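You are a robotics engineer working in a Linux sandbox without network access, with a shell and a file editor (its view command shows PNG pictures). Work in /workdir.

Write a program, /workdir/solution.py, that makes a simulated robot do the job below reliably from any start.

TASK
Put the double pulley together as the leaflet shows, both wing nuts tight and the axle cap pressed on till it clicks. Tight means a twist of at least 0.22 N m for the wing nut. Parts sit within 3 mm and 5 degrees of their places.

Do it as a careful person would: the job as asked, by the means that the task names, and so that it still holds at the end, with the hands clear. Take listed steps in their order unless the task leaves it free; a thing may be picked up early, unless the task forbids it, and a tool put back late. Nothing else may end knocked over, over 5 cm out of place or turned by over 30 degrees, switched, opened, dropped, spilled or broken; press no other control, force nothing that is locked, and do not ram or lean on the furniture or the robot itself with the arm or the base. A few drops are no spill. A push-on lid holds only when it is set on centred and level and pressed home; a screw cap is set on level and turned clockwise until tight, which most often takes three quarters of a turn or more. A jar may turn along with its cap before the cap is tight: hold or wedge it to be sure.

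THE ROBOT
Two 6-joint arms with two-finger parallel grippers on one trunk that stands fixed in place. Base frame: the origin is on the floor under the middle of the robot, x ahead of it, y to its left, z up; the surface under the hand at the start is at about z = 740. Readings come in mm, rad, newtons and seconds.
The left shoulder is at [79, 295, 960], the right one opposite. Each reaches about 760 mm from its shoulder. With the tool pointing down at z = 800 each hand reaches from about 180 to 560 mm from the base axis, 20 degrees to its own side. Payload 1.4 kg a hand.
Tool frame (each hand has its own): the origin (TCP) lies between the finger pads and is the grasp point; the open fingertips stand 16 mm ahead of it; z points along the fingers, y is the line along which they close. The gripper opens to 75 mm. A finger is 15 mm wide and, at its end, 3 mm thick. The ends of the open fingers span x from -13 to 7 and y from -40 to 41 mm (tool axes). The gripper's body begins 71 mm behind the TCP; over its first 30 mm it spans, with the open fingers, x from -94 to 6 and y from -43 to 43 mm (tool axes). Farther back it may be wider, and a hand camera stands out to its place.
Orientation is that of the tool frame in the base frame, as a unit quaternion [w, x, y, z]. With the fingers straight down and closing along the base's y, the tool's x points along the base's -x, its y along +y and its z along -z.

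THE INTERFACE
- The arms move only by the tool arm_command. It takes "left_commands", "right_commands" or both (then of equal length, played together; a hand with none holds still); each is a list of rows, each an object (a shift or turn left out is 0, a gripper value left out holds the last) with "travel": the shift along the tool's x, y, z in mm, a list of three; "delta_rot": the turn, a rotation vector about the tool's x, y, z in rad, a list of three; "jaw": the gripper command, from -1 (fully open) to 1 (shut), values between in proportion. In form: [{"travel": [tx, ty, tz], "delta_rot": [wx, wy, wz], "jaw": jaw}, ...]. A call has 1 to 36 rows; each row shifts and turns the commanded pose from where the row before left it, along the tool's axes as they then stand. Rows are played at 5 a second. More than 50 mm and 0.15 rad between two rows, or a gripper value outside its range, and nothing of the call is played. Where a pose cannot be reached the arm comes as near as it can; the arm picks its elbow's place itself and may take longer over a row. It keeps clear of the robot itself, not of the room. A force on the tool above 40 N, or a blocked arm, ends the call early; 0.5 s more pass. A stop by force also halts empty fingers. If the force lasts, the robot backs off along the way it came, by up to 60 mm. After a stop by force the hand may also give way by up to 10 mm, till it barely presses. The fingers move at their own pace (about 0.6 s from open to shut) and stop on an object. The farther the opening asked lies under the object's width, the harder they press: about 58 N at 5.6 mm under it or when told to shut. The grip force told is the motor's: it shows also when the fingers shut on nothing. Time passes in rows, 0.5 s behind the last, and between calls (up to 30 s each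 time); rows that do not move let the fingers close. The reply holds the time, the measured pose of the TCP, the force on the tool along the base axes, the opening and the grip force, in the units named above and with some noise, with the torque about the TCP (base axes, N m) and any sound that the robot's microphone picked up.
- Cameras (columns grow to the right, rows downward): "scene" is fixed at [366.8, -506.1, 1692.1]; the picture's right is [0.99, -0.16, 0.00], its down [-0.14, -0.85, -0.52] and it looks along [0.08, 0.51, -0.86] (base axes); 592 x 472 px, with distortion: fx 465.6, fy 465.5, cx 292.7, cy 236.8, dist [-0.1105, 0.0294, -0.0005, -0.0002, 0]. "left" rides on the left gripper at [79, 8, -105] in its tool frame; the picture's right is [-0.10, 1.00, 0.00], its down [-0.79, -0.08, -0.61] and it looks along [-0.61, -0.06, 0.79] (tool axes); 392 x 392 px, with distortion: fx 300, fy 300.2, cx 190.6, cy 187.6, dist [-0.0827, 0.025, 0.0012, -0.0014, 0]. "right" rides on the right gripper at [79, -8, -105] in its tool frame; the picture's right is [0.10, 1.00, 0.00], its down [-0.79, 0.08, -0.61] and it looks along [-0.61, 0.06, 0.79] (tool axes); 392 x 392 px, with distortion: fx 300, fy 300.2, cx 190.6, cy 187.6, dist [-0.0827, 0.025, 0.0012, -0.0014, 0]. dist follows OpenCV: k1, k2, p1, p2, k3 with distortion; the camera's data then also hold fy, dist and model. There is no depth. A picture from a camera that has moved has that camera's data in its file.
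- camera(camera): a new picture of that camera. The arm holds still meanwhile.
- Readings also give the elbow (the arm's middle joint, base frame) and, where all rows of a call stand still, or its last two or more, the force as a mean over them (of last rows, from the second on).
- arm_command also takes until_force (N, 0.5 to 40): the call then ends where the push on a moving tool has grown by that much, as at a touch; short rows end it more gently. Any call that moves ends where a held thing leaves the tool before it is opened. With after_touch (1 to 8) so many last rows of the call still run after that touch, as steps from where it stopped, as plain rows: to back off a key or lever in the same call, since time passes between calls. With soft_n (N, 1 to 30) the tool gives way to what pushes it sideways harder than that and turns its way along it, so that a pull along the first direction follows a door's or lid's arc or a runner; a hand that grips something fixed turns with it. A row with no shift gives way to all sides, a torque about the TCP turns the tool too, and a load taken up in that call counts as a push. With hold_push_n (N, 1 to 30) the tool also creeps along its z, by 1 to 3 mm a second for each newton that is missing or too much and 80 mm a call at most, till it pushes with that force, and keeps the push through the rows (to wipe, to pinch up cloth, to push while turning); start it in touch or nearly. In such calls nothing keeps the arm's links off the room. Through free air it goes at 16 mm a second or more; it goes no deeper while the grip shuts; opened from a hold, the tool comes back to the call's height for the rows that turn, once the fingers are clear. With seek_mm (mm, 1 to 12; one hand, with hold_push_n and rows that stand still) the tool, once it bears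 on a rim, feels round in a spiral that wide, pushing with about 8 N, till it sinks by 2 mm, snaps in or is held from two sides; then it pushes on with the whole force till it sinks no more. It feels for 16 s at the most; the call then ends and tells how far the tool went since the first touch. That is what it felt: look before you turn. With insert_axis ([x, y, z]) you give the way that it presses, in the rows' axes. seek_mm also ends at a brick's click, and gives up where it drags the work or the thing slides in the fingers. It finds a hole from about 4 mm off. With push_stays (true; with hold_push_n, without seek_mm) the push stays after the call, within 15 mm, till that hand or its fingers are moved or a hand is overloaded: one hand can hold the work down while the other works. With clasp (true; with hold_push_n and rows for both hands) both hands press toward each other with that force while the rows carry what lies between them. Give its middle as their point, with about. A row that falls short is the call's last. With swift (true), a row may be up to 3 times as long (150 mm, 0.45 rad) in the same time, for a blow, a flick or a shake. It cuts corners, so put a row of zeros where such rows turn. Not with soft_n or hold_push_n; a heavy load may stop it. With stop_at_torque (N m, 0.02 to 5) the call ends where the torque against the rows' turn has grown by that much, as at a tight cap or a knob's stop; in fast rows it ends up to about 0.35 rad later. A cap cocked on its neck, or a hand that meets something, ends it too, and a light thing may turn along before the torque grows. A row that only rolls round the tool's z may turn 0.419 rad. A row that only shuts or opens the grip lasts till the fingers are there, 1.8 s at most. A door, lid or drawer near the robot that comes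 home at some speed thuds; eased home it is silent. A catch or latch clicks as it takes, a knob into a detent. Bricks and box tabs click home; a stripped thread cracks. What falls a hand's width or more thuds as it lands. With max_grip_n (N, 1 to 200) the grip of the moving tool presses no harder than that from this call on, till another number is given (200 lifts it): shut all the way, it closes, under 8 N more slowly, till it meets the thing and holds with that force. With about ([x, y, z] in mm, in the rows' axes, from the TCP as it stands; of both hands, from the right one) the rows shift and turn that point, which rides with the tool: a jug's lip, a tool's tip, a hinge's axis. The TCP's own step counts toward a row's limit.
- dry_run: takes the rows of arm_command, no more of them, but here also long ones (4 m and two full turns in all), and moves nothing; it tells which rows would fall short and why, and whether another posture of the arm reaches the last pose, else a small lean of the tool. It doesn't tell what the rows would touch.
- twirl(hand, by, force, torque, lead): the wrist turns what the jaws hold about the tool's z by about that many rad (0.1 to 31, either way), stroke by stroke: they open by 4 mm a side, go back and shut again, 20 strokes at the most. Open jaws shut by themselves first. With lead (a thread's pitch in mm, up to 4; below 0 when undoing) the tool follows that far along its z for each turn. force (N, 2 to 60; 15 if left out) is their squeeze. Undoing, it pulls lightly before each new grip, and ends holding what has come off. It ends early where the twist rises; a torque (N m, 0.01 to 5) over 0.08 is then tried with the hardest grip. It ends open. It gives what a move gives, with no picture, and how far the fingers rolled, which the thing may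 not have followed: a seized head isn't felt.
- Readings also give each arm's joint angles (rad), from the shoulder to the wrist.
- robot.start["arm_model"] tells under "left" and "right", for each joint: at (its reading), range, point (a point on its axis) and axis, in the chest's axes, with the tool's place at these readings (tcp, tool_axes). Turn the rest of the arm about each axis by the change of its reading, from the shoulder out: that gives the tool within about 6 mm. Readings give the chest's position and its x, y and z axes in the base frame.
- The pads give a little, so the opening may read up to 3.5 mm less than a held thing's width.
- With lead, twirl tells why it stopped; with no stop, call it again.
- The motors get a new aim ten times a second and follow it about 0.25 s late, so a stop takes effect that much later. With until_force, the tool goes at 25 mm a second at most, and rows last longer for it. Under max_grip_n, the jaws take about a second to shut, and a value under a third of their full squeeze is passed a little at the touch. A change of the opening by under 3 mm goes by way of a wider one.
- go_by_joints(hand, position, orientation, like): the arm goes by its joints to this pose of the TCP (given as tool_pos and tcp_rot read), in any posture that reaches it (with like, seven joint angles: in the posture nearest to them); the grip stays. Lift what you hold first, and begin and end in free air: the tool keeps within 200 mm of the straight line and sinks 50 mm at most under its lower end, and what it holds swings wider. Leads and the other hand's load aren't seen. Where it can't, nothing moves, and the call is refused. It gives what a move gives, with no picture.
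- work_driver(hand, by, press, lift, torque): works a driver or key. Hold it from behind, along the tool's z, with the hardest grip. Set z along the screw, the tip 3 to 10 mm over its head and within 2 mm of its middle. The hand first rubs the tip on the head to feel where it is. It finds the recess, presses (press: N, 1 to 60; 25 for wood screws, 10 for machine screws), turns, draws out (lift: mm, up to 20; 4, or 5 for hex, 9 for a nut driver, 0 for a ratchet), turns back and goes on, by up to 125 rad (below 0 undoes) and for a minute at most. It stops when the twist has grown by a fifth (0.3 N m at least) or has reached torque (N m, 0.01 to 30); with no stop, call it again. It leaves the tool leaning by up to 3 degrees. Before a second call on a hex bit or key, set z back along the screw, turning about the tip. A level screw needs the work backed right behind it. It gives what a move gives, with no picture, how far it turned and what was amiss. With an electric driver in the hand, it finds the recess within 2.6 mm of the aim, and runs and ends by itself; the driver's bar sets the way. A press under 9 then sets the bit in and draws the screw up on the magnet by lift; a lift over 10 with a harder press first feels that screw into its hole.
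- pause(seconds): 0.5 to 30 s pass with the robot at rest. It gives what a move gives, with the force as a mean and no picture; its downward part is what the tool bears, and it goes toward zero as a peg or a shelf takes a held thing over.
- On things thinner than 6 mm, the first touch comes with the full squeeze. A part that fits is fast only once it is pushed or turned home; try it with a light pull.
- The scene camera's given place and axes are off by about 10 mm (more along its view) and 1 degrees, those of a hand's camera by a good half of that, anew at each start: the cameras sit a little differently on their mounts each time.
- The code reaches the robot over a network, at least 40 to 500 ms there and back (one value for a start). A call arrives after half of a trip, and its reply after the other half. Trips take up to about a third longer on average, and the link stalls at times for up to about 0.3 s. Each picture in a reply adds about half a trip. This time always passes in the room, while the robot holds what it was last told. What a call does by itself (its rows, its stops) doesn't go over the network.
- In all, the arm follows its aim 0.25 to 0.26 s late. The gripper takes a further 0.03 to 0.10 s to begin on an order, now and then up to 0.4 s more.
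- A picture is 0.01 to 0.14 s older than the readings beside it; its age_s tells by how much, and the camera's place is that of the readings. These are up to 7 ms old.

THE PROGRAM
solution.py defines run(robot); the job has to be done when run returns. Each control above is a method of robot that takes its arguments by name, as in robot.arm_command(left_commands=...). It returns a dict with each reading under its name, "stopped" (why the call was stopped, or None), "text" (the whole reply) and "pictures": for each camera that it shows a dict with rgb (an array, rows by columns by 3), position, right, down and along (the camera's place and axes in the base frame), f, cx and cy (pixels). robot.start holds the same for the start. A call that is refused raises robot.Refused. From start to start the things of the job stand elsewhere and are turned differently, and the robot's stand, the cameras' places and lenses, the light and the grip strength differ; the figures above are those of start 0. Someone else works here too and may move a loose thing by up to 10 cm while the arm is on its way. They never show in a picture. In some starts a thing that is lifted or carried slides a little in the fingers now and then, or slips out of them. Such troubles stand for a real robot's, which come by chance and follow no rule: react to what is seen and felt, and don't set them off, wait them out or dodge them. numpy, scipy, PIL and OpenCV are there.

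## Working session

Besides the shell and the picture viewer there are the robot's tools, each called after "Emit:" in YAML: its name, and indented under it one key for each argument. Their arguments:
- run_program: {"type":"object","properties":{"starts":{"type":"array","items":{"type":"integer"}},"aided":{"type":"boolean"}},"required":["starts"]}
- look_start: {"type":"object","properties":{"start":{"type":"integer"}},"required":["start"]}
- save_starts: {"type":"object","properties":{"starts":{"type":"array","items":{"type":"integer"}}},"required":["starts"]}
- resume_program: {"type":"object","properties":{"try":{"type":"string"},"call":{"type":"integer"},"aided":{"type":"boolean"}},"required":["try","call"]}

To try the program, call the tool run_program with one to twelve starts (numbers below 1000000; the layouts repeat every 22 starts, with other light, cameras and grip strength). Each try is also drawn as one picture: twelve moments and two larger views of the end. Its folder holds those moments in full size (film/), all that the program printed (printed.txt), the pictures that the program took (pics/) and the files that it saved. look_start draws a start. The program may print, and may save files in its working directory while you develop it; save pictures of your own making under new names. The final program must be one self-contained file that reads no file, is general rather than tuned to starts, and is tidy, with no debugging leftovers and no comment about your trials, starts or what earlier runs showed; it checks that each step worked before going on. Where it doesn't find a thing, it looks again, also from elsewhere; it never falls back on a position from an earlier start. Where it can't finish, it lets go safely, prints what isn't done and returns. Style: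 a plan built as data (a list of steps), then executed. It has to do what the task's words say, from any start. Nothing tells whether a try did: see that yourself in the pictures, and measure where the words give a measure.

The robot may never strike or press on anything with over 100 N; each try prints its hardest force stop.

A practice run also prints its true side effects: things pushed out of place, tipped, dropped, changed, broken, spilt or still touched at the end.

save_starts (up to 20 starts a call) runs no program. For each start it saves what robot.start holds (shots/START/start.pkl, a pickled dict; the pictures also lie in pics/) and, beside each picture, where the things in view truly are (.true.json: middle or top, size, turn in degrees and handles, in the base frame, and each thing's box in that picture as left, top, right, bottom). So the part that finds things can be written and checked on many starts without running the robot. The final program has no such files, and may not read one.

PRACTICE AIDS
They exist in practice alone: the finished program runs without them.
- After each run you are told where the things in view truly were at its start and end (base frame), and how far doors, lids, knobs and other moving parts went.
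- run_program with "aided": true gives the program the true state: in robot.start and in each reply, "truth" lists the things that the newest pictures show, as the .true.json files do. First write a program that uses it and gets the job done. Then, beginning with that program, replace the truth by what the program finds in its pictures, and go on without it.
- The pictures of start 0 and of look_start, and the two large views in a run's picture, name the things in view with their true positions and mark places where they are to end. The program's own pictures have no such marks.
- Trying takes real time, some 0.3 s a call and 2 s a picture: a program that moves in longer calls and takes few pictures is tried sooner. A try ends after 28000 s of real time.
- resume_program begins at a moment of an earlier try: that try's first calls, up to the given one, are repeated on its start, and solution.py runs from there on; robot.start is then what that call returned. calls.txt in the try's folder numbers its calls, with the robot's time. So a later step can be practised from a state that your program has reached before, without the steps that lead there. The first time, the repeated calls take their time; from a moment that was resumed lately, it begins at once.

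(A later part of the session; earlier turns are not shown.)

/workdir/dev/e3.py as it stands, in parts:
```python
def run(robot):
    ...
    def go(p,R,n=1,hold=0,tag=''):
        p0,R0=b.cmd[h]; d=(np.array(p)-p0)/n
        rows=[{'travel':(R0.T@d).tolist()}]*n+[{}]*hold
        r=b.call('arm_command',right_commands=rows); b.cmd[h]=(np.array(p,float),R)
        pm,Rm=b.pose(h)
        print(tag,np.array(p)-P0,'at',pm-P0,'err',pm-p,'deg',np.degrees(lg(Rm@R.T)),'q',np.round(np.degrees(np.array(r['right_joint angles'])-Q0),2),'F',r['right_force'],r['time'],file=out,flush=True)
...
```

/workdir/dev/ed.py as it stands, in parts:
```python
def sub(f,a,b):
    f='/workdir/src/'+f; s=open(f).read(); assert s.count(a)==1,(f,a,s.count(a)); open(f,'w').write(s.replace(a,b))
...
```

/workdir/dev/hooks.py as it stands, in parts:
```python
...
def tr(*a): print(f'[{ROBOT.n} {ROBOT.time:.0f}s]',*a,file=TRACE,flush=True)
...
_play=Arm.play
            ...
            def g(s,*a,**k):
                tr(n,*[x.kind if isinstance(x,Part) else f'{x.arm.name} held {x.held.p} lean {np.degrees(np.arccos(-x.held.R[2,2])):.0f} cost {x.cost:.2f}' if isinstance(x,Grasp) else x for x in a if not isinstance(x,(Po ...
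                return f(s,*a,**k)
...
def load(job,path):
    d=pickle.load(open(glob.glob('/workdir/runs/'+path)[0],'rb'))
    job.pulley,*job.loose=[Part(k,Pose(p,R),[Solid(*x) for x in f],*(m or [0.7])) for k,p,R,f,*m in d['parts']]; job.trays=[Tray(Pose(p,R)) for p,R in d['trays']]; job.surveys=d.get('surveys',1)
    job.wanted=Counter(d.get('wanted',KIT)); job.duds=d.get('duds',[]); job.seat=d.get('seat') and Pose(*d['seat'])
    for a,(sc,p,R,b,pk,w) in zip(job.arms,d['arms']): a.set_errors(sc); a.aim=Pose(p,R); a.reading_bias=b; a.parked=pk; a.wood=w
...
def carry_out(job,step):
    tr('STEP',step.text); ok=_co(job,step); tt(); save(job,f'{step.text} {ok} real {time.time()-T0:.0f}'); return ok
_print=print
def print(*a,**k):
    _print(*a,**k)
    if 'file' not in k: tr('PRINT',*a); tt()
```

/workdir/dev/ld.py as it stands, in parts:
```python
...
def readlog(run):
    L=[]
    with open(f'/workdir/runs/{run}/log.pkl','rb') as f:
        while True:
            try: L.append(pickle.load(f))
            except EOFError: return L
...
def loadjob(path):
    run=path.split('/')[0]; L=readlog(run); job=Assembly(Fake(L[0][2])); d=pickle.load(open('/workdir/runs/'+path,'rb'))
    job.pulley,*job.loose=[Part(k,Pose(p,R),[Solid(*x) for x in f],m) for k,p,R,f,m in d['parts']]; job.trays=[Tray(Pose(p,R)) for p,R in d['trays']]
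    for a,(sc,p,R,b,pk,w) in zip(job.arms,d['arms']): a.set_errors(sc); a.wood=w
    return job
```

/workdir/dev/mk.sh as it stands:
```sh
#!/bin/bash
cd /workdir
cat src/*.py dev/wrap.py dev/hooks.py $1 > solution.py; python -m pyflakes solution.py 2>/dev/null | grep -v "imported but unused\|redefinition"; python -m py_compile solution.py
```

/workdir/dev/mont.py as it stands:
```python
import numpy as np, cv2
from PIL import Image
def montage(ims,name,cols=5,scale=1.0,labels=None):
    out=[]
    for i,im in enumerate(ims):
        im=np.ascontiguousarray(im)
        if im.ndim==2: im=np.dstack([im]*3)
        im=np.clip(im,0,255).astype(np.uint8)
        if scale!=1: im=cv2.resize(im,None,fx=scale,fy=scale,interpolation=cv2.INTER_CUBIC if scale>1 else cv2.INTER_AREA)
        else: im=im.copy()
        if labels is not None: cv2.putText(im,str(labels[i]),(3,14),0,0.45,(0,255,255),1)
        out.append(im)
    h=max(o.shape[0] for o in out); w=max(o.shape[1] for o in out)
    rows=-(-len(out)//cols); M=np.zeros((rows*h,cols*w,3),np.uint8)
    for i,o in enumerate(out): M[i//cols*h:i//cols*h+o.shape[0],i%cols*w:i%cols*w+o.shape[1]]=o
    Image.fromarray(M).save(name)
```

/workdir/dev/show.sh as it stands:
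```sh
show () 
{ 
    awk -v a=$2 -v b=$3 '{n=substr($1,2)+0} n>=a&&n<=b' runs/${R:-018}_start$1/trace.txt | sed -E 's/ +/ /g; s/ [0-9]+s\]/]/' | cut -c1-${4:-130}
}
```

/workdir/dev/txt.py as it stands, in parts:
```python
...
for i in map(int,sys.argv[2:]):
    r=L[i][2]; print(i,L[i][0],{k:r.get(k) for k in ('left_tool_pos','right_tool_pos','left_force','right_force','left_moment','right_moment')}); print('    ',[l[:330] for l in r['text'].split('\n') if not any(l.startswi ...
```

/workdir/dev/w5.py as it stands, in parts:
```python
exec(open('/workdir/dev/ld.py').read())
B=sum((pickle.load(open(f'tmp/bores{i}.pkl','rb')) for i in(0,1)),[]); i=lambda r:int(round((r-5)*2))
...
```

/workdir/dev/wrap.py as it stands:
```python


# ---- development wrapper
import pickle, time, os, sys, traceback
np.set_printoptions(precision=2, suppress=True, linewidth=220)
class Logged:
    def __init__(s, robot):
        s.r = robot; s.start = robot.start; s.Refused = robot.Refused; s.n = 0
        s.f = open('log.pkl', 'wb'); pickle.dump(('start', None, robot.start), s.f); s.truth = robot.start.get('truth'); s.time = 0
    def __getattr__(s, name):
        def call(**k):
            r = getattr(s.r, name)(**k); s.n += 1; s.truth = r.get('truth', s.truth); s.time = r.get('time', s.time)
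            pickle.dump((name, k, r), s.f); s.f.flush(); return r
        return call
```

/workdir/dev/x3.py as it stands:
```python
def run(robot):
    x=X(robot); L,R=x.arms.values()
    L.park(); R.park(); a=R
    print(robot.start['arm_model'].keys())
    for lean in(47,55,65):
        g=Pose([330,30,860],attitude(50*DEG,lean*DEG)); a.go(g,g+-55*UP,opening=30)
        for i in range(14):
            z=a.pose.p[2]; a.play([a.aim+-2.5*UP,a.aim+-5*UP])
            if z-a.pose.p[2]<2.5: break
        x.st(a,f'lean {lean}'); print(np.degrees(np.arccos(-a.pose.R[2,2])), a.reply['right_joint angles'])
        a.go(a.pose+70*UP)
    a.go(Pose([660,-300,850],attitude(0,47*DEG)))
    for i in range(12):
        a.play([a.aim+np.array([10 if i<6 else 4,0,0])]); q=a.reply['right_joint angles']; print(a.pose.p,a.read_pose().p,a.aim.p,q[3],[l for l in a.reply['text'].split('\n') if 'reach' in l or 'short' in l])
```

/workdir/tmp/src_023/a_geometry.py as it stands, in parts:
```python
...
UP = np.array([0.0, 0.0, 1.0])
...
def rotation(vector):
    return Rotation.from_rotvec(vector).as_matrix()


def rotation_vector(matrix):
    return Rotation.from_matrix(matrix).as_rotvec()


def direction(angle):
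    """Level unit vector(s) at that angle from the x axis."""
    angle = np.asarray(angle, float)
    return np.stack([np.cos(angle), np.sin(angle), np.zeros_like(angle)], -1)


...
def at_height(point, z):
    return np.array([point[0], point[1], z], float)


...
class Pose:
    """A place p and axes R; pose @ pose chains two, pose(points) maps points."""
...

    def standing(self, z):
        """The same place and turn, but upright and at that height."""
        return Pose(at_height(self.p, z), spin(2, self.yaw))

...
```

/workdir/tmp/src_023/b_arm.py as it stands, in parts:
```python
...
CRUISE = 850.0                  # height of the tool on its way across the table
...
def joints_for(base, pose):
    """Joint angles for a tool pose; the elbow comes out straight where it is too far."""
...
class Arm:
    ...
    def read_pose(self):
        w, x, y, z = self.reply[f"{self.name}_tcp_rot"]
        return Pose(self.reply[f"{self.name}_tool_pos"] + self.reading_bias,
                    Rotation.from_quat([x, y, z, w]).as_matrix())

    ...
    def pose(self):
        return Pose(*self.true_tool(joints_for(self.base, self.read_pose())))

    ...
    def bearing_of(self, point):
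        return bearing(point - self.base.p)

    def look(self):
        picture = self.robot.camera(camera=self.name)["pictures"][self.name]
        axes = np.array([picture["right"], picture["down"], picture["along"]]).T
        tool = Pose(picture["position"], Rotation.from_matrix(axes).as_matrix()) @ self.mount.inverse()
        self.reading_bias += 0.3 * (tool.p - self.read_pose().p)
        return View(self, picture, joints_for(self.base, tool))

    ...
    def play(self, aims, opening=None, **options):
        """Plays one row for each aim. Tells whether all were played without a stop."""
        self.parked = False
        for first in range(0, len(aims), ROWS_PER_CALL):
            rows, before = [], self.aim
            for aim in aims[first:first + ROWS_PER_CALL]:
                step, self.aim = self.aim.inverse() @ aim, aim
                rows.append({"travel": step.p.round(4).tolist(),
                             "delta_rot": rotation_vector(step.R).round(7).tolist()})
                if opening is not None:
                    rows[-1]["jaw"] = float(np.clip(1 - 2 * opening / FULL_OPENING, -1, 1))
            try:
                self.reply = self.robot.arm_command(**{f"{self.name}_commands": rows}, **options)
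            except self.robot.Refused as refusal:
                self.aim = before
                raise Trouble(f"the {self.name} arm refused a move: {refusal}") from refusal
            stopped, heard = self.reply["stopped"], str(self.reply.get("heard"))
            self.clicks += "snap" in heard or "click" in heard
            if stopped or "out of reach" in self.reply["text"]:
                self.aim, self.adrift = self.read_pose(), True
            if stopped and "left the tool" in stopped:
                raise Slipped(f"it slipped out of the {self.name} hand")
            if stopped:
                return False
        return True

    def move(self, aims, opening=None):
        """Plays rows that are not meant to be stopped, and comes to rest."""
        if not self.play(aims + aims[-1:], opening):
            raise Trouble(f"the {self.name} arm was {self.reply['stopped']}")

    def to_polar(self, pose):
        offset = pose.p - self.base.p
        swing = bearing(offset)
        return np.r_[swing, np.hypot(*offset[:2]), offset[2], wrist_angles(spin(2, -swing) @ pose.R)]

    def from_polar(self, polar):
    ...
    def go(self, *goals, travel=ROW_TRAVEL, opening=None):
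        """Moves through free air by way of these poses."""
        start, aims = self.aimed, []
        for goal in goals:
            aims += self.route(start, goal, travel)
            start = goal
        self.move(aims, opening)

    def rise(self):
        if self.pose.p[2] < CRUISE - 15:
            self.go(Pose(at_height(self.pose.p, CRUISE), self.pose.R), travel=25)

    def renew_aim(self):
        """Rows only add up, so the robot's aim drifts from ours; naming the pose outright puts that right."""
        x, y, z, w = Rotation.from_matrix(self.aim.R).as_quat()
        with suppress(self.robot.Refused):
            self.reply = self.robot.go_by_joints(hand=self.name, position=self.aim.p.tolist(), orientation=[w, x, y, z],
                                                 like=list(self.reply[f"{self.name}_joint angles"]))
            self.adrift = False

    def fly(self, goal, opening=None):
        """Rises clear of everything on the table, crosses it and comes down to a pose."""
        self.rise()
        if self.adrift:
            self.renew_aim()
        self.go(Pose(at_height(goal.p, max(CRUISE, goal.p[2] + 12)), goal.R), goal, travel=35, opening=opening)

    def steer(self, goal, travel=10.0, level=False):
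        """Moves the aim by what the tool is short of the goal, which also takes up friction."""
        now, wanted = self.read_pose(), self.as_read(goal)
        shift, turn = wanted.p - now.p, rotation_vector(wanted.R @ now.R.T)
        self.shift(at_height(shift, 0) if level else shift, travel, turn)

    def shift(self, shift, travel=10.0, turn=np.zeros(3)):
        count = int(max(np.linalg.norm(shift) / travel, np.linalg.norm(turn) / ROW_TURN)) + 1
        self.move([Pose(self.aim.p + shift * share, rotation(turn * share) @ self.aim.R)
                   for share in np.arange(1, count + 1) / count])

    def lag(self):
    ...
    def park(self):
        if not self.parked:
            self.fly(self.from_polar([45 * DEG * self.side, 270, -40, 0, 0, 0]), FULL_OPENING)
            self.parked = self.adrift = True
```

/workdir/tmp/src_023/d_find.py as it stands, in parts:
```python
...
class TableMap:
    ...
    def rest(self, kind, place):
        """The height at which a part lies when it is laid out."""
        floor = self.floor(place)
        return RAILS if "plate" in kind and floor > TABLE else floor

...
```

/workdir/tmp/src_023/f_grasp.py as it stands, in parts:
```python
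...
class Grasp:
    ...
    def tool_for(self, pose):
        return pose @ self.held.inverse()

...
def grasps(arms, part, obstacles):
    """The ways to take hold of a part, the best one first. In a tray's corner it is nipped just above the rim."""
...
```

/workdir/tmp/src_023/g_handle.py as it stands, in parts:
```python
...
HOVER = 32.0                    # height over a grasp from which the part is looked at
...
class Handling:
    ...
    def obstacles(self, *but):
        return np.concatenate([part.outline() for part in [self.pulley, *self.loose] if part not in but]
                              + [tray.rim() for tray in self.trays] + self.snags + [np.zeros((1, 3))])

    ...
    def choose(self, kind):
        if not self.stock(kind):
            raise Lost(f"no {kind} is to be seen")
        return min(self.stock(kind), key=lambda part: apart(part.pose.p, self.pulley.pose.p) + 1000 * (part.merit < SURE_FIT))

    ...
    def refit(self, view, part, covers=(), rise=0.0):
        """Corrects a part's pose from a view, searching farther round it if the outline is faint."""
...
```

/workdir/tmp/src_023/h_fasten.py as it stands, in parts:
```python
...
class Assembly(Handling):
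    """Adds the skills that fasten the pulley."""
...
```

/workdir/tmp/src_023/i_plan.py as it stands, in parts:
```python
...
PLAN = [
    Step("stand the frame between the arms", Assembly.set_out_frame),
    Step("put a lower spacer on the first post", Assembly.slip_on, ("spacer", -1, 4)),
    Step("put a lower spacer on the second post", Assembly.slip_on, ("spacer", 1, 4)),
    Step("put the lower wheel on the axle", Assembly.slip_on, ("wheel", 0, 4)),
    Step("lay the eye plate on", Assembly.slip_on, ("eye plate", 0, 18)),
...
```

```bash
cd /workdir && cat > dev/b1.py <<'E'
exec(open('/workdir/dev/ld.py').read())
L=readlog('023_start44')
job=loadjob('023_start44/ck_383.pkl'); a=job.arms[1]
print(a.errors)
for n in (385,482,579,676,774):
    name,k,r=L[n]
    print(n,name,r['text'][:300].replace('\n',' | '))
    print('  joints',r['right_joint angles'],'pos',r['right_tool_pos'],'dt',r['time']-L[n-1][2]['time'])
    rows=k['right_commands']
    print('  rows',len(rows),[np.round(x['travel'],1).tolist() for x in rows[-7:]])
    # integrate
    w,x,y,z=L[n-1][2]['right_tcp_rot']; P=Pose(L[n-1][2]['right_tool_pos'],Rotation.from_quat([x,y,z,w]).as_matrix())
    Q=[]
    for x in rows:
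        P=P@Pose(x['travel'],rotation(x['delta_rot'])); Q.append(np.r_[P.p,joints_for(a.base,P)])
    print(np.array(Q[-6:]))
E
python dev/b1.py
```

```text
{'zero': array([-0.  , -0.  , -0.01, -0.08, -0.  , -0.03]), 'sag': array([ 0.  , -0.  ,  0.02,  0.  ]), 'shift': array([-0.07,  0.77,  1.24]), 'tilt': array([ 0.  , -0.01]), 'camera_shift': array([-4.63,  0.82,  8.63]), 'camera_turn': array([ 0.  , -0.  , -0.01])}
385 arm_command time: 614.6 | left_tool_pos: [246.9, 500.1, 918.5] | left_tcp_rot: [0.009, -0.411, 0.911, 0.028] | left_force: [0.6, 0.3, -0.4] | left_moment: [-0.02, -0.01, -0.02] | left_width: 75.0 | left_gripper_force: 0.1 | left_joint angles: [-0.799, 0.168, 0.0, 1.885, 1.054, 1.616, 0.047] | left_elbow: [105.1, 345.9, 1220.2]
  joints [0.154, 1.407, 0.0, 0.48, 0.428, 1.703, 0.161] pos [733.2, -210.8, 789.2] dt 6.300000000000068
  rows 26 [[-11.4, -11.8, 9.6], [-10.3, -11.6, 9.4], [-7.3, -12.2, 7.3], [11.3, 0.4, 14.7], [19.1, -0.3, 17.8], [13.4, -0.2, 12.5], [0.0, 0.0, 0.0]]
[[ 712.62 -204.96  829.32    0.17    1.28    0.53    0.56   -0.13    0.18]
 [ 722.27 -217.72  828.85    0.15    1.32    0.48    0.55   -0.14    0.16]
 [ 724.94 -217.3   810.52    0.15    1.36    0.47    0.52   -0.14    0.16]
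 [ 724.35 -217.3   784.38    0.15    1.38    0.54    0.44   -0.14    0.16]
 [ 723.99 -217.29  766.06    0.15    1.4     0.56    0.39   -0.14    0.16]
 [ 723.99 -217.29  766.06    0.15    1.4     0.56    0.39   -0.14    0.16]]
482 arm_command time: 756.5 | left_tool_pos: [246.5, 498.6, 919.8] | left_tcp_rot: [0.008, -0.413, 0.91, 0.027] | left_force: [-0.3, -0.3, 0.2] | left_moment: [-0.02, 0.0, 0.02] | left_width: 75.0 | left_gripper_force: 0.1 | left_joint angles: [-0.798, 0.164, 0.0, 1.883, 1.061, 1.616, 0.054] | left_elbow: [104.0, 344.9, 1220.0] | ri
  joints [0.147, 1.484, 0.0, 0.408, 0.501, 1.705, 0.164] pos [721.0, -217.8, 757.2] dt 6.7000000000000455
  rows 28 [[-2.8, 17.0, 7.0], [-3.1, 16.3, 6.7], [-0.5, 14.9, 3.8], [12.0, 0.2, 14.0], [17.7, 0.1, 19.3], [13.4, -0.2, 12.5], [0.0, 0.0, 0.0]]
[[ 719.7  -229.53  837.41    0.13    1.31    0.46    0.6    -0.13    0.19]
 [ 724.28 -214.91  835.64    0.15    1.33    0.44    0.57   -0.14    0.15]
 [ 726.06 -214.61  817.3     0.15    1.35    0.46    0.53   -0.14    0.15]
 [ 727.8  -214.29  791.2     0.15    1.4     0.48    0.47   -0.14    0.15]
 [ 727.6  -214.27  772.87    0.15    1.42    0.5     0.42   -0.14    0.15]
 [ 727.6  -214.27  772.87    0.15    1.42    0.5     0.42   -0.14    0.15]]
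579 arm_command time: 895.6 | left_tool_pos: [246.7, 498.8, 919.6] | left_tcp_rot: [0.01, -0.414, 0.91, 0.027] | left_force: [1.1, 0.4, 0.5] | left_moment: [-0.04, 0.04, 0.02] | left_width: 75.0 | left_gripper_force: 0.0 | left_joint angles: [-0.798, 0.161, 0.0, 1.887, 1.056, 1.614, 0.056] | left_elbow: [102.9, 345.0, 1221.0] | righ
  joints [0.15, 1.388, 0.0, 0.52, 0.396, 1.705, 0.161] pos [734.4, -213.0, 791.3] dt 5.800000000000068
  rows 26 [[-3.8, 15.6, 8.1], [-4.0, 14.7, 7.8], [-2.8, 13.8, 6.3], [12.0, 0.2, 14.0], [19.1, -0.3, 17.8], [13.4, -0.2, 12.5], [0.0, 0.0, 0.0]]
[[ 716.21 -227.45  838.04    0.13    1.26    0.55    0.56   -0.13    0.2 ]
 [ 724.04 -214.34  836.21    0.15    1.32    0.46    0.56   -0.14    0.16]
 [ 725.86 -213.98  817.88    0.15    1.35    0.48    0.52   -0.14    0.16]
 [ 725.57 -213.87  791.75    0.15    1.36    0.55    0.43   -0.14    0.16]
 [ 725.41 -213.78  773.43    0.15    1.39    0.57    0.38   -0.14    0.16]
 [ 725.41 -213.78  773.43    0.15    1.39    0.57    0.38   -0.14    0.16]]
676 arm_command time: 1035.9 | left_tool_pos: [245.9, 498.4, 919.6] | left_tcp_rot: [0.008, -0.413, 0.91, 0.027] | left_force: [0.8, 0.6, -0.5] | left_moment: [0.01, 0.01, 0.01] | left_width: 75.0 | left_gripper_force: 0.0 | left_joint angles: [-0.799, 0.161, 0.0, 1.888, 1.058, 1.614, 0.052] | left_elbow: [103.9, 344.9, 1221.0] | ri
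  joints [0.15, 1.408, 0.0, 0.496, 0.424, 1.709, 0.164] pos [730.5, -214.1, 783.3] dt 6.5
  rows 27 [[-3.2, 16.5, 7.5], [-3.5, 15.7, 7.2], [-0.9, 14.3, 4.3], [11.3, 0.4, 14.7], [18.4, -0.1, 18.6], [13.4, -0.2, 12.5], [0.0, 0.0, 0.0]]
[[ 717.83 -227.14  838.34    0.13    1.28    0.52    0.57   -0.13    0.19]
 [ 722.93 -213.23  836.51    0.16    1.3     0.49    0.55   -0.14    0.15]
 [ 725.82 -212.77  818.21    0.16    1.34    0.48    0.52   -0.14    0.15]
 [ 726.58 -212.59  792.09    0.16    1.37    0.52    0.44   -0.14    0.15]
 [ 726.44 -212.56  773.76    0.16    1.4     0.54    0.4    -0.14    0.15]
 [ 726.44 -212.56  773.76    0.16    1.4     0.54    0.4    -0.14    0.15]]
774 arm_command time: 1177.0 | left_tool_pos: [246.2, 498.7, 919.9] | left_tcp_rot: [0.007, -0.414, 0.91, 0.026] | left_force: [0.0, 0.2, 0.1] | left_moment: [0.0, 0.0, 0.01] | left_width: 75.0 | left_gripper_force: 0.0 | left_joint angles: [-0.799, 0.164, 0.0, 1.883, 1.061, 1.616, 0.054] | left_elbow: [104.0, 344.9, 1220.2] | right
  joints [0.148, 1.449, 0.0, 0.436, 0.475, 1.707, 0.157] pos [726.5, -216.7, 772.9] dt 6.5
  rows 27 [[-3.1, 17.1, 7.4], [-3.4, 16.3, 7.1], [-0.8, 14.9, 4.2], [11.3, 0.4, 14.7], [18.4, -0.1, 18.5], [13.4, -0.2, 12.5], [0.0, 0.0, 0.0]]
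[[ 718.79 -228.27  838.06    0.13    1.29    0.49    0.59   -0.13    0.2 ]
 [ 723.85 -213.72  836.29    0.15    1.32    0.46    0.57   -0.14    0.16]
 [ 726.7  -213.17  817.99    0.15    1.36    0.44    0.54   -0.14    0.16]
 [ 727.4  -212.86  791.86    0.15    1.39    0.49    0.46   -0.14    0.16]
 [ 727.22 -212.74  773.53    0.15    1.41    0.52    0.41   -0.14    0.16]
 [ 727.22 -212.74  773.53    0.15    1.41    0.52    0.41   -0.14    0.16]]
```

```bash
cd /workdir && cat > dev/x13.py <<'E'
def run(robot):
    global ROBOT
    ROBOT=robot=Logged(robot); job=Assembly(robot); load(job,'023_start44/ck_383.pkl')
    part=job.choose('spacer'); g=grasps(job.arms,part,job.obstacles(part))[0]; a=g.arm
    goal=g.tool_for(part.pose)
    def j(t): tr(t,'err',a.pose.p-goal.p,'q',np.array(a.reply['right_joint angles'])[[1,3,4]],'aimq',joints_for(a.base,a.aim)[1:4])
    for back,hb in ((30,0),(30,10),(60,20),(0,0)):
        try:
            out=direction(a.bearing_of(goal.p))
            a.rise()
            if a.adrift: a.renew_aim()
            a.go(Pose(at_height(goal.p-120*out,CRUISE),goal.R),opening=34)
            a.go(Pose(at_height(goal.p-back*out,CRUISE),goal.R),goal+HOVER*UP-hb*out,travel=35,opening=34); j('hover %d %d'%(back,hb))
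            a.steer(goal+HOVER*UP-hb*out); j('steered')
            job.refit(a.look(),replace(part))
            a.steer(goal+20*UP-hb/2*out); j('20')
            a.steer(goal+14*UP); j('14')
        except Trouble as t: print(t); j('trouble')
E
dev/mk.sh dev/x13.py
```

```text
(no output)
```

Emit:
resume_program:
  try: "023_start44"
  call: 383
  aided: true

```text
start 44: the program crashed; ended at 612 s after 2 calls; force stops 0; side effects: none; picture: runs/024_start44/film.png
truly, at the start (base frame, mm): pulley frame middle [412.0, 30.0, 766.0], turned -177.0 degrees; pulley wheel middle [523.0, -76.0, 750.0], turned 42.0 degrees; cheek plate middle [552.0, 434.0, 760.0], turned -102.0 degrees; eye plate middle [450.0, 457.0, 760.0], turned -102.0 degrees; brass spacer middle [403.0, -255.0, 751.0], turned 84.0 degrees; brass spacer middle [536.0, 76.0, 747.0], turned -2.0 degrees; pulley wheel middle [436.0, -58.0, 750.0], turned -102.0 degrees; brass spacer middle [727.0, -213.0, 747.0], turned 64.0 degrees; brass spacer middle [429.0, -331.0, 747.0], turned -45.0 degrees; wing nut middle [522.0, 9.0, 750.0], turned -27.0 degrees; wing nut middle [420.0, -130.0, 754.0], turned -161.0 degrees; axle cap middle [585.0, 237.0, 747.0], turned -179.0 degrees; plate tray middle [503.0, 441.0, 749.0], turned -102.0 degrees; wheel tray middle [518.0, -147.0, 747.0], turned -90.0 degrees
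truly, at the end (base frame, mm): pulley frame middle [299.0, 1.0, 766.0], turned -89.0 degrees; pulley wheel middle [493.0, -56.0, 750.0], turned 50.0 degrees; cheek plate middle [552.0, 434.0, 760.0], turned -102.0 degrees; eye plate middle [299.0, -7.0, 760.0], turned 91.0 degrees; brass spacer middle [301.0, -49.0, 751.0], turned -51.0 degrees; pulley wheel middle [299.0, 1.0, 750.0], turned -118.0 degrees; brass spacer middle [727.0, -213.0, 747.0], turned 64.0 degrees; brass spacer middle [300.0, -50.0, 769.0], turned -43.0 degrees; wing nut middle [522.0, 9.0, 750.0], turned -27.0 degrees; wing nut middle [403.0, -126.0, 754.0], turned -153.0 degrees; axle cap middle [585.0, 237.0, 747.0], turned -179.0 degrees; wheel tray middle [504.0, -132.0, 747.0], turned -83.0 degrees; plate tray middle [503.0, 441.0, 749.0], turned -102.0 degrees; double pulley leaflet middle [827.0, 93.0, 873.0], turned -80.0 degrees
Traceback (most recent call last):
  File "solution.py", line 1796, in run
    a.go(Pose(at_height(goal.p-back*out,CRUISE),goal.R),goal+HOVER*UP-hb*out,travel=35,opening=34); j('hover %d %d'%(back,hb))
                                                        ~~~~~~~~~~~~~^~~~~~~
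TypeError: unsupported operand type(s) for -: 'Pose' and 'float'
```

```bash
cd /workdir && sed -i 's/goal+HOVER\*UP-hb\*out/goal+(HOVER*UP-hb*out)/g; s/goal+20\*UP-hb\/2\*out/goal+(20*UP-hb\/2*out)/' dev/x13.py && dev/mk.sh dev/x13.py; cat > dev/b2.py <<'E'
exec(open('/workdir/dev/ld.py').read())
import sys
for run in sorted(glob.glob('/workdir/runs/%s_start*'%sys.argv[1])):
    L=readlog(os.path.basename(run)); last={}
    for n,(name,k,r) in enumerate(L):
        for t in r.get('truth',[]):
            if 'tray' in t['name']:
                c=np.r_[t['centre'][:2],t['yaw']]
                if t['name'] in last and np.abs(c-last[t['name']][1]).max()>2.5: print(run[-7:],t['name'],last[t['name']][0],'->',n,c-last[t['name']][1])
                last[t['name']]=(n,c)
E
python dev/b2.py 023
```

```text
start44 wheel tray 158 -> 159 [-17.  16.   7.]
start44 wheel tray 307 -> 308 [ 4. -1.  0.]
start45 wheel tray 406 -> 407 [ 3. -2.  0.]
start52 wheel tray 586 -> 587 [ 0.  4. -1.]
```

Emit:
resume_program:
  try: "023_start44"
  call: 383
  aided: true

```text
start 44: the program ran to its end; ended at 630 s after 15 calls; force stops 0; side effects: none; picture: runs/025_start44/film.png
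truly, at the start (base frame, mm): pulley frame middle [412.0, 30.0, 766.0], turned -177.0 degrees; pulley wheel middle [523.0, -76.0, 750.0], turned 42.0 degrees; cheek plate middle [552.0, 434.0, 760.0], turned -102.0 degrees; eye plate middle [450.0, 457.0, 760.0], turned -102.0 degrees; brass spacer middle [403.0, -255.0, 751.0], turned 84.0 degrees; brass spacer middle [536.0, 76.0, 747.0], turned -2.0 degrees; pulley wheel middle [436.0, -58.0, 750.0], turned -102.0 degrees; brass spacer middle [727.0, -213.0, 747.0], turned 64.0 degrees; brass spacer middle [429.0, -331.0, 747.0], turned -45.0 degrees; wing nut middle [522.0, 9.0, 750.0], turned -27.0 degrees; wing nut middle [420.0, -130.0, 754.0], turned -161.0 degrees; axle cap middle [585.0, 237.0, 747.0], turned -179.0 degrees; plate tray middle [503.0, 441.0, 749.0], turned -102.0 degrees; wheel tray middle [518.0, -147.0, 747.0], turned -90.0 degrees
truly, at the end (base frame, mm): pulley frame middle [299.0, 1.0, 766.0], turned -89.0 degrees; pulley wheel middle [493.0, -56.0, 750.0], turned 50.0 degrees; cheek plate middle [552.0, 434.0, 760.0], turned -102.0 degrees; eye plate middle [299.0, -7.0, 760.0], turned 91.0 degrees; brass spacer middle [727.0, -213.0, 747.0], turned 64.0 degrees; brass spacer middle [300.0, -50.0, 769.0], turned -43.0 degrees; wing nut middle [522.0, 9.0, 750.0], turned -27.0 degrees; wing nut middle [403.0, -126.0, 754.0], turned -153.0 degrees; axle cap middle [585.0, 237.0, 747.0], turned -179.0 degrees; wheel tray middle [504.0, -132.0, 747.0], turned -83.0 degrees; double pulley leaflet middle [827.0, 93.0, 873.0], turned -80.0 degrees; plate tray middle [503.0, 441.0, 749.0], turned -102.0 degrees
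the right arm was stopped in row 3 (right hand): the arm was blocked; the commanded pose is now the measured one
the right arm was stopped in row 5 (right hand): the arm was blocked; the commanded pose is now the measured one
the right arm was stopped in row 2 (right hand): the arm was blocked; the commanded pose is now the measured one
the spacer is not where it was
```

```bash
cd /workdir && sed -E 's/ +/ /g' runs/025_start44/trace.txt | cut -c1-170; export R=023; . dev/show.sh; show 44 150 162 150
```

```text
[1 608s] r rise 4 [295.69 -51.18 847.05] h-3.7 lag [-1.12 -0.6 -2.72] F [-0.5 -0.6 0.4] Mz -0.01 w 27.7 
[2 612s] r run 19 [ 597.32 -228.85 853.79] h-2.5 lag [-1.84 0.48 3.73] F [-0.1 0.8 -0.7] Mz 0.03 w 33.6 
[3 614s] r run 8 [ 712.36 -213.03 775.67] h-2.8 lag [ -6.35 0.64 -10.92] F [ 3.2 1.4 -0.7] Mz 0.01 w 33.6 
[3 614s] hover 30 0 err [-5.82 0.74 20.55] q [1.44 0.49 0.45] aimq [1.41 0.54 0.4 ]
[4 616s] r steer 3 [ 728.11 -211.94 807.79] h-2.3 lag [0. 0. 0.] F [3.5 1.2 0.3] Mz -0.01 w 33.6 stopped in row 3 (right hand): the arm was blocked; the commanded pose is
[4 616s] PRINT the right arm was stopped in row 3 (right hand): the arm was blocked; the commanded pose is now the measured one
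[4 616s] TRUTH [('pulley fr', [299.0, 1.0], -89.0, [740.0, 792.0]), ('eye plate', [299.0, -7.0], 91.0, [758.0, 762.0]), ('pulley wh', [299.0, 1.0], -118.0, [744.0, 757.0]
[4 616s] trouble err [ 9.93 1.84 52.67] q [1.42 0.46 0.42] aimq [1.41 0.48 0.41]
[5 618s] r rise 4 [ 730.88 -211.32 877.55] h-2.3 lag [ 6.76 1.09 26.66] F [-2.8 -0.6 1.5] Mz 0.01 w 33.6 
[7 621s] r run 5 [ 599.32 -230.64 874.61] h-2.5 lag [0. 0. 0.] F [-2.7 -0.6 0.6] Mz 0.02 w 33.6 stopped in row 5 (right hand): the arm was blocked; the commanded pose is 
[7 621s] PRINT the right arm was stopped in row 5 (right hand): the arm was blocked; the commanded pose is now the measured one
[7 621s] TRUTH [('pulley fr', [299.0, 1.0], -89.0, [740.0, 792.0]), ('eye plate', [299.0, -7.0], 91.0, [758.0, 762.0]), ('pulley wh', [299.0, 1.0], -118.0, [744.0, 757.0]
[7 621s] trouble err [-118.86 -16.87 119.49] q [ 0.65 1.69 -0.07] aimq [ 0.64 1.69 -0.07]
[9 623s] r run 2 [ 583.18 -233.3 833.7 ] h-2.6 lag [0. 0. 0.] F [-1.9 -0.3 -0.6] Mz 0.02 w 33.6 stopped in row 2 (right hand): the arm was blocked; the commanded pose is 
[9 623s] PRINT the right arm was stopped in row 2 (right hand): the arm was blocked; the commanded pose is now the measured one
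[9 623s] TRUTH [('pulley fr', [299.0, 1.0], -89.0, [740.0, 792.0]), ('eye plate', [299.0, -7.0], 91.0, [758.0, 762.0]), ('pulley wh', [299.0, 1.0], -118.0, [744.0, 757.0]
[9 623s] trouble err [-135. -19.53 78.58] q [ 0.71 1.68 -0. ] aimq [ 0.7 1.69 -0. ]
[10 624s] r rise 2 [ 583.65 -233.39 848.15] h-2.6 lag [ 0.43 -0.07 -1.81] F [-1.8 -1. -1. ] Mz -0.02 w 33.6 
[12 626s] r run 2 [ 597.23 -230.9 850.16] h-2.7 lag [-2.04 -1.52 0.23] F [-2.1 -0.2 -0.8] Mz 0.0 w 33.6 
[13 628s] r run 9 [ 707.72 -215.53 761.1 ] h-2.8 lag [-11.45 -1.86 -25.12] F [ 4.9 0.4 -1.2] Mz -0.01 w 33.6 
[13 628s] hover 0 0 err [-10.46 -1.76 5.98] q [1.45 0.51 0.44] aimq [1.41 0.54 0.4 ]
[14 630s] r steer 4 [ 726.93 -212.85 805.04] h-2.4 lag [-1.91 -0.83 -7.83] F [3.8 0.9 0. ] Mz -0.03 w 33.6 
[14 630s] steered err [ 8.75 0.92 49.92] q [1.42 0.47 0.41] aimq [1.38 0.52 0.39]
[15 630s] fit spacer [ 721.54 -209.43 740. ] 0.0 d [-2.86 4.63 0. ] 0.0 s=0.28 
[15 630s] fit spacer [ 720.28 -207.33 740. ] 0.0 d [0.58 1.78 0. ] 0.0 s=0.28 WIDE
[15 630s] PRINT the spacer is not where it was
[15 630s] TRUTH [('pulley fr', [299.0, 1.0], -89.0, [740.0, 792.0]), ('eye plate', [299.0, -7.0], 91.0, [758.0, 762.0])]
[15 630s] trouble err [ 8.72 0.87 49.65] q [1.42 0.47 0.41] aimq [1.38 0.52 0.39]
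[151] l fly 38 [250.24 491.29 920.93] h44.8 lag [-0.72 0.37 0.94] F [0.7 1.2 0.7] Mz 0.01 w 75.0 
[153] r fly 16 [ 400.86 -255.4 806.28] h7.4 lag [0.99 0.16 3.65] F [ 0.3 -0.3 0.5] Mz -0.03 w 26.0 
[154] fit spacer [ 400.55 -255.13 744. ] 0.0 d [0.65 0.44 0. ] 0.0 s=0.66 
[155] r steer 3 [ 400.03 -255.64 786.96] h7.3 lag [ 0.45 -0.21 4.01] F [-0.1 0.1 0.7] Mz 0.02 w 26.0 
[156] r steer 2 [ 399.61 -255.46 776.9 ] h7.6 lag [-0.49 -0.52 3.56] F [-0.1 0.3 0.8] Mz -0.04 w 26.0 
[157] r steer 2 [ 401.04 -255.49 772.42] h7.5 lag [ 0.02 -0.83 3.58] F [-0.1 0.2 -0.2] Mz -0.02 w 26.0 
[158] r steer 2 [ 401. -255.28 768.73] h7.5 lag [ 0.44 -0.95 1.69] F [0.3 0. 0.4] Mz 0.03 w 26.0 
[159] r pick_up 2 [ 401.28 -255.5 769.19] h6.9 lag [ 0.74 -1.25 2.09] F [-0.2 -0.8 0.6] Mz 0.02 w 16.5 
[160] r pick_up 2 [ 400.69 -255.53 768.18] h7.1 lag [ 0.14 -1.25 1.19] F [-0.1 -0.6 0.3] Mz 0.0 w 28.6 
[160] pick_up spacer right held [ 0. 0. 26.5] lean 0 cost 3.06
[161] r rise 6 [ 398.12 -255.95 846.44] h7.3 lag [-2.61 -0.44 -3.32] F [-0.5 0.9 0.7] Mz 0.02 w 28.6 
[162] r fly 4 [ 399.44 -255.95 806.09] h7.6 lag [-1.08 -0.85 3.51] F [ 0.1 -0.3 -0.4] Mz 0.02 w 26.6 
```

```bash
cd /workdir && cat > dev/x13.py <<'E'
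def run(robot):
    global ROBOT
    ROBOT=robot=Logged(robot); job=Assembly(robot); load(job,'023_start44/ck_383.pkl')
    part=job.choose('spacer'); g=grasps(job.arms,part,job.obstacles(part))[0]; a=g.arm
    goal=g.tool_for(part.pose)
    def j(t): _print(t,'%.1f'%a.reply['time'],'lag',(a.read_pose().p-a.aim.p).round(0),'dq',(np.array(a.reply['right_joint angles'])[[1,3,4]]-joints_for(a.base,a.aim)[1:4]).round(3),a.reply['right_joint angles'][3])
    out=direction(a.bearing_of(goal.p))
    for travel in (35,12):
        try:
            a.rise()
            if a.adrift: a.renew_aim()
            a.go(Pose(at_height(goal.p-120*out,CRUISE),goal.R),opening=34)
            for _ in range(3): _play(a,[a.aim]); j('near')
            a.go(Pose(at_height(goal.p-30*out,CRUISE),goal.R),goal+(HOVER+10)*UP,travel=travel,opening=34); j('hover')
        except Trouble as t: _print(t); j('trouble')
        for _ in range(12): _play(a,[a.aim]); j('far')
E
dev/mk.sh dev/x13.py
```

```text
(no output)
```

Emit:
resume_program:
  try: "023_start44"
  call: 383

```text
start 44: the program ran to its end; ended at 640 s after 32 calls; force stops 0; side effects: none; picture: runs/026_start44/film.png
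truly, at the start (base frame, mm): pulley frame middle [412.0, 30.0, 766.0], turned -177.0 degrees; pulley wheel middle [523.0, -76.0, 750.0], turned 42.0 degrees; cheek plate middle [552.0, 434.0, 760.0], turned -102.0 degrees; eye plate middle [450.0, 457.0, 760.0], turned -102.0 degrees; brass spacer middle [403.0, -255.0, 751.0], turned 84.0 degrees; brass spacer middle [536.0, 76.0, 747.0], turned -2.0 degrees; pulley wheel middle [436.0, -58.0, 750.0], turned -102.0 degrees; brass spacer middle [727.0, -213.0, 747.0], turned 64.0 degrees; brass spacer middle [429.0, -331.0, 747.0], turned -45.0 degrees; wing nut middle [522.0, 9.0, 750.0], turned -27.0 degrees; wing nut middle [420.0, -130.0, 754.0], turned -161.0 degrees; axle cap middle [585.0, 237.0, 747.0], turned -179.0 degrees; plate tray middle [503.0, 441.0, 749.0], turned -102.0 degrees; wheel tray middle [518.0, -147.0, 747.0], turned -90.0 degrees
truly, at the end (base frame, mm): pulley frame middle [299.0, 1.0, 766.0], turned -89.0 degrees; pulley wheel middle [493.0, -56.0, 750.0], turned 50.0 degrees; cheek plate middle [552.0, 434.0, 760.0], turned -102.0 degrees; eye plate middle [299.0, -7.0, 760.0], turned 91.0 degrees; brass spacer middle [727.0, -213.0, 747.0], turned 64.0 degrees; brass spacer middle [300.0, -50.0, 769.0], turned -43.0 degrees; wing nut middle [522.0, 9.0, 750.0], turned -27.0 degrees; wing nut middle [403.0, -126.0, 754.0], turned -153.0 degrees; axle cap middle [585.0, 237.0, 747.0], turned -179.0 degrees; wheel tray middle [504.0, -132.0, 747.0], turned -83.0 degrees; plate tray middle [503.0, 441.0, 749.0], turned -102.0 degrees; double pulley leaflet middle [827.0, 93.0, 873.0], turned -80.0 degrees
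near 613.1 lag [-2.  1.  3.] dq [-0.01  0.    0.01] 1.628
near 614.0 lag [-2.  1.  3.] dq [-0.01  0.    0.01] 1.628
near 614.7 lag [-2.  1.  3.] dq [-0.01  0.    0.01] 1.628
hover 617.1 lag [-11.   1. -18.] dq [0.02 0.   0.03] 0.529
far 618.0 lag [-5.  1. -9.] dq [ 0.02 -0.01  0.02] 0.51
far 618.8 lag [-4.  1. -9.] dq [ 0.02 -0.01  0.02] 0.51
far 619.5 lag [ -7.   1. -12.] dq [ 0.02 -0.01  0.02] 0.518
far 620.4 lag [ -7.   1. -12.] dq [ 0.02 -0.01  0.02] 0.518
far 621.1 lag [ -7.   1. -12.] dq [ 0.02 -0.01  0.02] 0.518
far 621.9 lag [ -7.   1. -12.] dq [ 0.02 -0.01  0.02] 0.518
far 622.7 lag [ -7.   1. -12.] dq [ 0.02 -0.01  0.02] 0.518
far 623.5 lag [ -7.   1. -12.] dq [ 0.02 -0.01  0.02] 0.52
far 624.3 lag [ -7.   1. -12.] dq [ 0.02 -0.01  0.02] 0.52
far 625.1 lag [ -7.   1. -12.] dq [ 0.02 -0.01  0.02] 0.52
far 625.9 lag [ -7.   1. -12.] dq [ 0.02 -0.01  0.02] 0.52
far 626.7 lag [ -7.   1. -12.] dq [ 0.02 -0.01  0.02] 0.52
the right arm was stopped in row 5 (right hand): the arm was blocked; the commanded pose is now the measured one
trouble 630.2 lag [0. 0. 0.] dq [ 0. -0. -0.] 1.677
far 631.5 lag [0. 0. 0.] dq [ 0. -0. -0.] 1.702
far 632.3 lag [-2. -0. -4.] dq [ 0.01 -0.01  0.01] 1.7
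far 633.1 lag [-3. -0. -4.] dq [ 0.01 -0.01  0.01] 1.7
far 633.9 lag [-0. -0. -1.] dq [ 0.01 -0.01  0.01] 1.693
far 634.7 lag [ 0. -0. -1.] dq [ 0.01 -0.01  0.01] 1.691
far 635.5 lag [ 0. -0. -1.] dq [ 0.01 -0.01  0.01] 1.691
far 636.3 lag [ 0. -0. -1.] dq [ 0.01 -0.01  0.01] 1.691
far 637.1 lag [ 0. -0. -1.] dq [ 0.01 -0.01  0.01] 1.691
far 637.9 lag [ 0. -0. -1.] dq [ 0.01 -0.02  0.01] 1.689
far 638.7 lag [ 0.  0. -1.] dq [ 0.01 -0.02  0.01] 1.689
far 639.5 lag [ 0.  0. -1.] dq [ 0.01 -0.02  0.01] 1.689
far 640.3 lag [ 0.  0. -1.] dq [ 0.01 -0.02  0.01] 1.689
```

```bash
cd /workdir && cat > /tmp/e.py <<'E'
exec(open('dev/ed.py').read())
sub('src/a_geometry.py','''    def standing(self, z):''','''    def steps_to(self, goal, count):
        turn = rotation_vector(goal.R @ self.R.T)
        return [Pose(self.p + share * (goal.p - self.p), rotation(share * turn) @ self.R)
                for share in np.arange(1, count + 1) / count]

    def standing(self, z):''')
sub('src/b_arm.py','''        """Plays rows that are not meant to be stopped, and comes to rest."""
        if not self.play(aims + aims[-1:], opening):
''','''        """Plays rows that are not meant to be stopped, and comes to rest.

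        An outstretched arm sways easily, so it goes more slowly and rests longer.
        """
        stretch = [1 / joints_for(self.base, aim)[2] for aim in [self.aim, *aims]]
        aims = [step for start, goal, change in zip([self.aim, *aims], aims, np.diff(stretch))
                for step in start.steps_to(goal, int(abs(change) / 0.09) + 1)]
        if not self.play(aims + aims[-1:] * (4 if stretch[-1] > 1.1 else 1), opening):
''')
sub('src/b_arm.py','''        self.move([Pose(self.aim.p + shift * share, rotation(turn * share) @ self.aim.R)
                   for share in np.arange(1, count + 1) / count])
''','''        self.move(self.aim.steps_to(Pose(self.aim.p + shift, rotation(turn) @ self.aim.R), count))
''')
E
cat dev/ed.py; python /tmp/e.py; cat > dev/x13.py <<'E'
def run(robot):
    global ROBOT
    ROBOT=robot=Logged(robot); job=Assembly(robot); load(job,'023_start44/ck_383.pkl')
    part=job.choose('spacer'); g=grasps(job.arms,part,job.obstacles(part))[0]; a=g.arm
    goal=g.tool_for(part.pose)
    def j(t): _print(t,'%.1f'%a.reply['time'],'err',(a.pose.p-goal.p).round(0),'lag',(a.read_pose().p-a.aim.p).round(0),'dq',(np.array(a.reply['right_joint angles'])[[1,3,4]]-joints_for(a.base,a.aim)[1:4]).round(3),a.reply['right_joint angles'][3])
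    out=direction(a.bearing_of(goal.p))
    for _ in range(3):
        try:
            a.fly(goal+HOVER*UP,34); j('hover')
            a.steer(goal+HOVER*UP); j('steer')
            a.steer(goal+16*UP); j('16')
            a.steer(goal+9*UP); j('9')
            a.fly(Pose(at_height(goal.p-150*out,CRUISE),goal.R)); j('back')
            a.park(); j('park')
        except Trouble as t: _print(t); j('trouble')
    carry_out(job,PLAN[6])
E
dev/mk.sh dev/x13.py
```

```text
def sub(f,a,b):
    f='/workdir/src/'+f; s=open(f).read(); assert s.count(a)==1,(f,a,s.count(a)); open(f,'w').write(s.replace(a,b))
def span(f,a,b,new):
    f='/workdir/src/'+f; s=open(f).read(); i=s.index(a); j=s.index(b,i) if b else len(s); open(f,'w').write(s[:i]+new+s[j:])Traceback (most recent call last):
  File "/tmp/e.py", line 2, in <module>
    sub('src/a_geometry.py','''    def standing(self, z):''','''    def steps_to(self, goal, count):
    ~~~^^^^^^^^^^^^^^^^^^^^^^^^^^^^^^^^^^^^^^^^^^^^^^^^^^^^^^^^^^^^^^^^^^^^^^^^^^^^^^^^^^^^^^^^^^^^^
            turn = rotation_vector(goal.R @ self.R.T)
            ^^^^^^^^^^^^^^^^^^^^^^^^^^^^^^^^^^^^^^^^^
    ...<2 lines>...
    
    
        def standing(self, z):''')
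        ^^^^^^^^^^^^^^^^^^^^^^^^^^
  File "<string>", line 2, in sub
FileNotFoundError: [Errno 2] No such file or directory: '/workdir/src/src/a_geometry.py'
```

Emit:
resume_program:
  try: "023_start44"
  call: 383

```text
start 44: the program ran to its end; ended at 1206 s after 409 calls; force stops 0; side effects: none; picture: runs/027_start44/film.png
truly, at the start (base frame, mm): pulley frame middle [412.0, 30.0, 766.0], turned -177.0 degrees; pulley wheel middle [523.0, -76.0, 750.0], turned 42.0 degrees; cheek plate middle [552.0, 434.0, 760.0], turned -102.0 degrees; eye plate middle [450.0, 457.0, 760.0], turned -102.0 degrees; brass spacer middle [403.0, -255.0, 751.0], turned 84.0 degrees; brass spacer middle [536.0, 76.0, 747.0], turned -2.0 degrees; pulley wheel middle [436.0, -58.0, 750.0], turned -102.0 degrees; brass spacer middle [727.0, -213.0, 747.0], turned 64.0 degrees; brass spacer middle [429.0, -331.0, 747.0], turned -45.0 degrees; wing nut middle [522.0, 9.0, 750.0], turned -27.0 degrees; wing nut middle [420.0, -130.0, 754.0], turned -161.0 degrees; axle cap middle [585.0, 237.0, 747.0], turned -179.0 degrees; plate tray middle [503.0, 441.0, 749.0], turned -102.0 degrees; wheel tray middle [518.0, -147.0, 747.0], turned -90.0 degrees
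truly, at the end (base frame, mm): pulley frame middle [299.0, 1.0, 766.0], turned -89.0 degrees; pulley wheel middle [493.0, -56.0, 750.0], turned 50.0 degrees; cheek plate middle [552.0, 434.0, 760.0], turned -102.0 degrees; eye plate middle [299.0, -7.0, 760.0], turned 91.0 degrees; brass spacer middle [727.0, -213.0, 747.0], turned 64.0 degrees; brass spacer middle [300.0, -50.0, 769.0], turned -43.0 degrees; wing nut middle [522.0, 9.0, 750.0], turned -27.0 degrees; wing nut middle [403.0, -126.0, 754.0], turned -153.0 degrees; axle cap middle [585.0, 237.0, 747.0], turned -179.0 degrees; wheel tray middle [504.0, -132.0, 747.0], turned -83.0 degrees; plate tray middle [503.0, 441.0, 749.0], turned -102.0 degrees; double pulley leaflet middle [827.0, 93.0, 873.0], turned -80.0 degrees
the right arm was stopped in row 26 (right hand): the arm was blocked; the commanded pose is now the measured one
trouble 614.2 err [ 7.  4. 53.] lag [0. 0. 0.] dq [ 0.01 -0.03  0.01] 0.478
hover 618.1 err [ 3.  2. 46.] lag [ 4.  2. 14.] dq [-0.04  0.04 -0.03] 0.571
steer 619.3 err [-12.  -2.  -4.] lag [-10.  -0. -21.] dq [ 0.05 -0.05  0.04] 0.415
16 620.7 err [10.  1. 50.] lag [ 2.  1. 12.] dq [-0.03  0.02 -0.01] 0.548
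9 622.5 err [-3. -0. -2.] lag [-1.  1.  2.] dq [-0.02  0.04 -0.02] 0.517
the right arm was stopped in row 8 (right hand): the arm was blocked; the commanded pose is now the measured one
trouble 627.2 err [-151.  -20.  116.] lag [0. 0. 0.] dq [ 0.   -0.01  0.  ] 1.855
hover 630.7 err [-10.  -2.   7.] lag [-11.  -2. -24.] dq [ 0.05 -0.03  0.04] 0.506
steer 632.1 err [10.  1. 52.] lag [-1. -0. -5.] dq [ 0.04 -0.06  0.03] 0.45
16 633.7 err [-4.  0. 14.] lag [-5. -0. -7.] dq [0.01 0.   0.01] 0.574
9 634.7 err [ 2.  0. 10.] lag [-3.  0. -7.] dq [ 0.03 -0.04  0.03] 0.482
the right arm was stopped in row 8 (right hand): the arm was blocked; the commanded pose is now the measured one
trouble 639.2 err [-144.  -20.  115.] lag [0. 0. 0.] dq [ 0.   -0.01  0.  ] 1.833
Trying to put an upper spacer on the second post: the spacer is not where it was.
Trying to put an upper spacer on the second post: the right arm was stopped in row 28 (right hand): the arm was blocked; the commanded pose is now the measured one.
Trying to put an upper spacer on the second post: the spacer is not where it was.
Trying to put an upper spacer on the second post: the spacer is not where it was.
Trying to put an upper spacer on the second post: the right arm was stopped in row 27 (right hand): the arm was blocked; the commanded pose is now the measured one.
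```

```bash
cd /workdir && sed -i "s#'src/#'#" /tmp/e.py && python /tmp/e.py && sed -i 's/    carry_out(job,PLAN\[6\])/    try: job.slip_on("spacer",1,22)\n    except Trouble as t: _print(t)/' dev/x13.py && dev/mk.sh dev/x13.py && grep -c steps_to solution.py
```

```text
3
```

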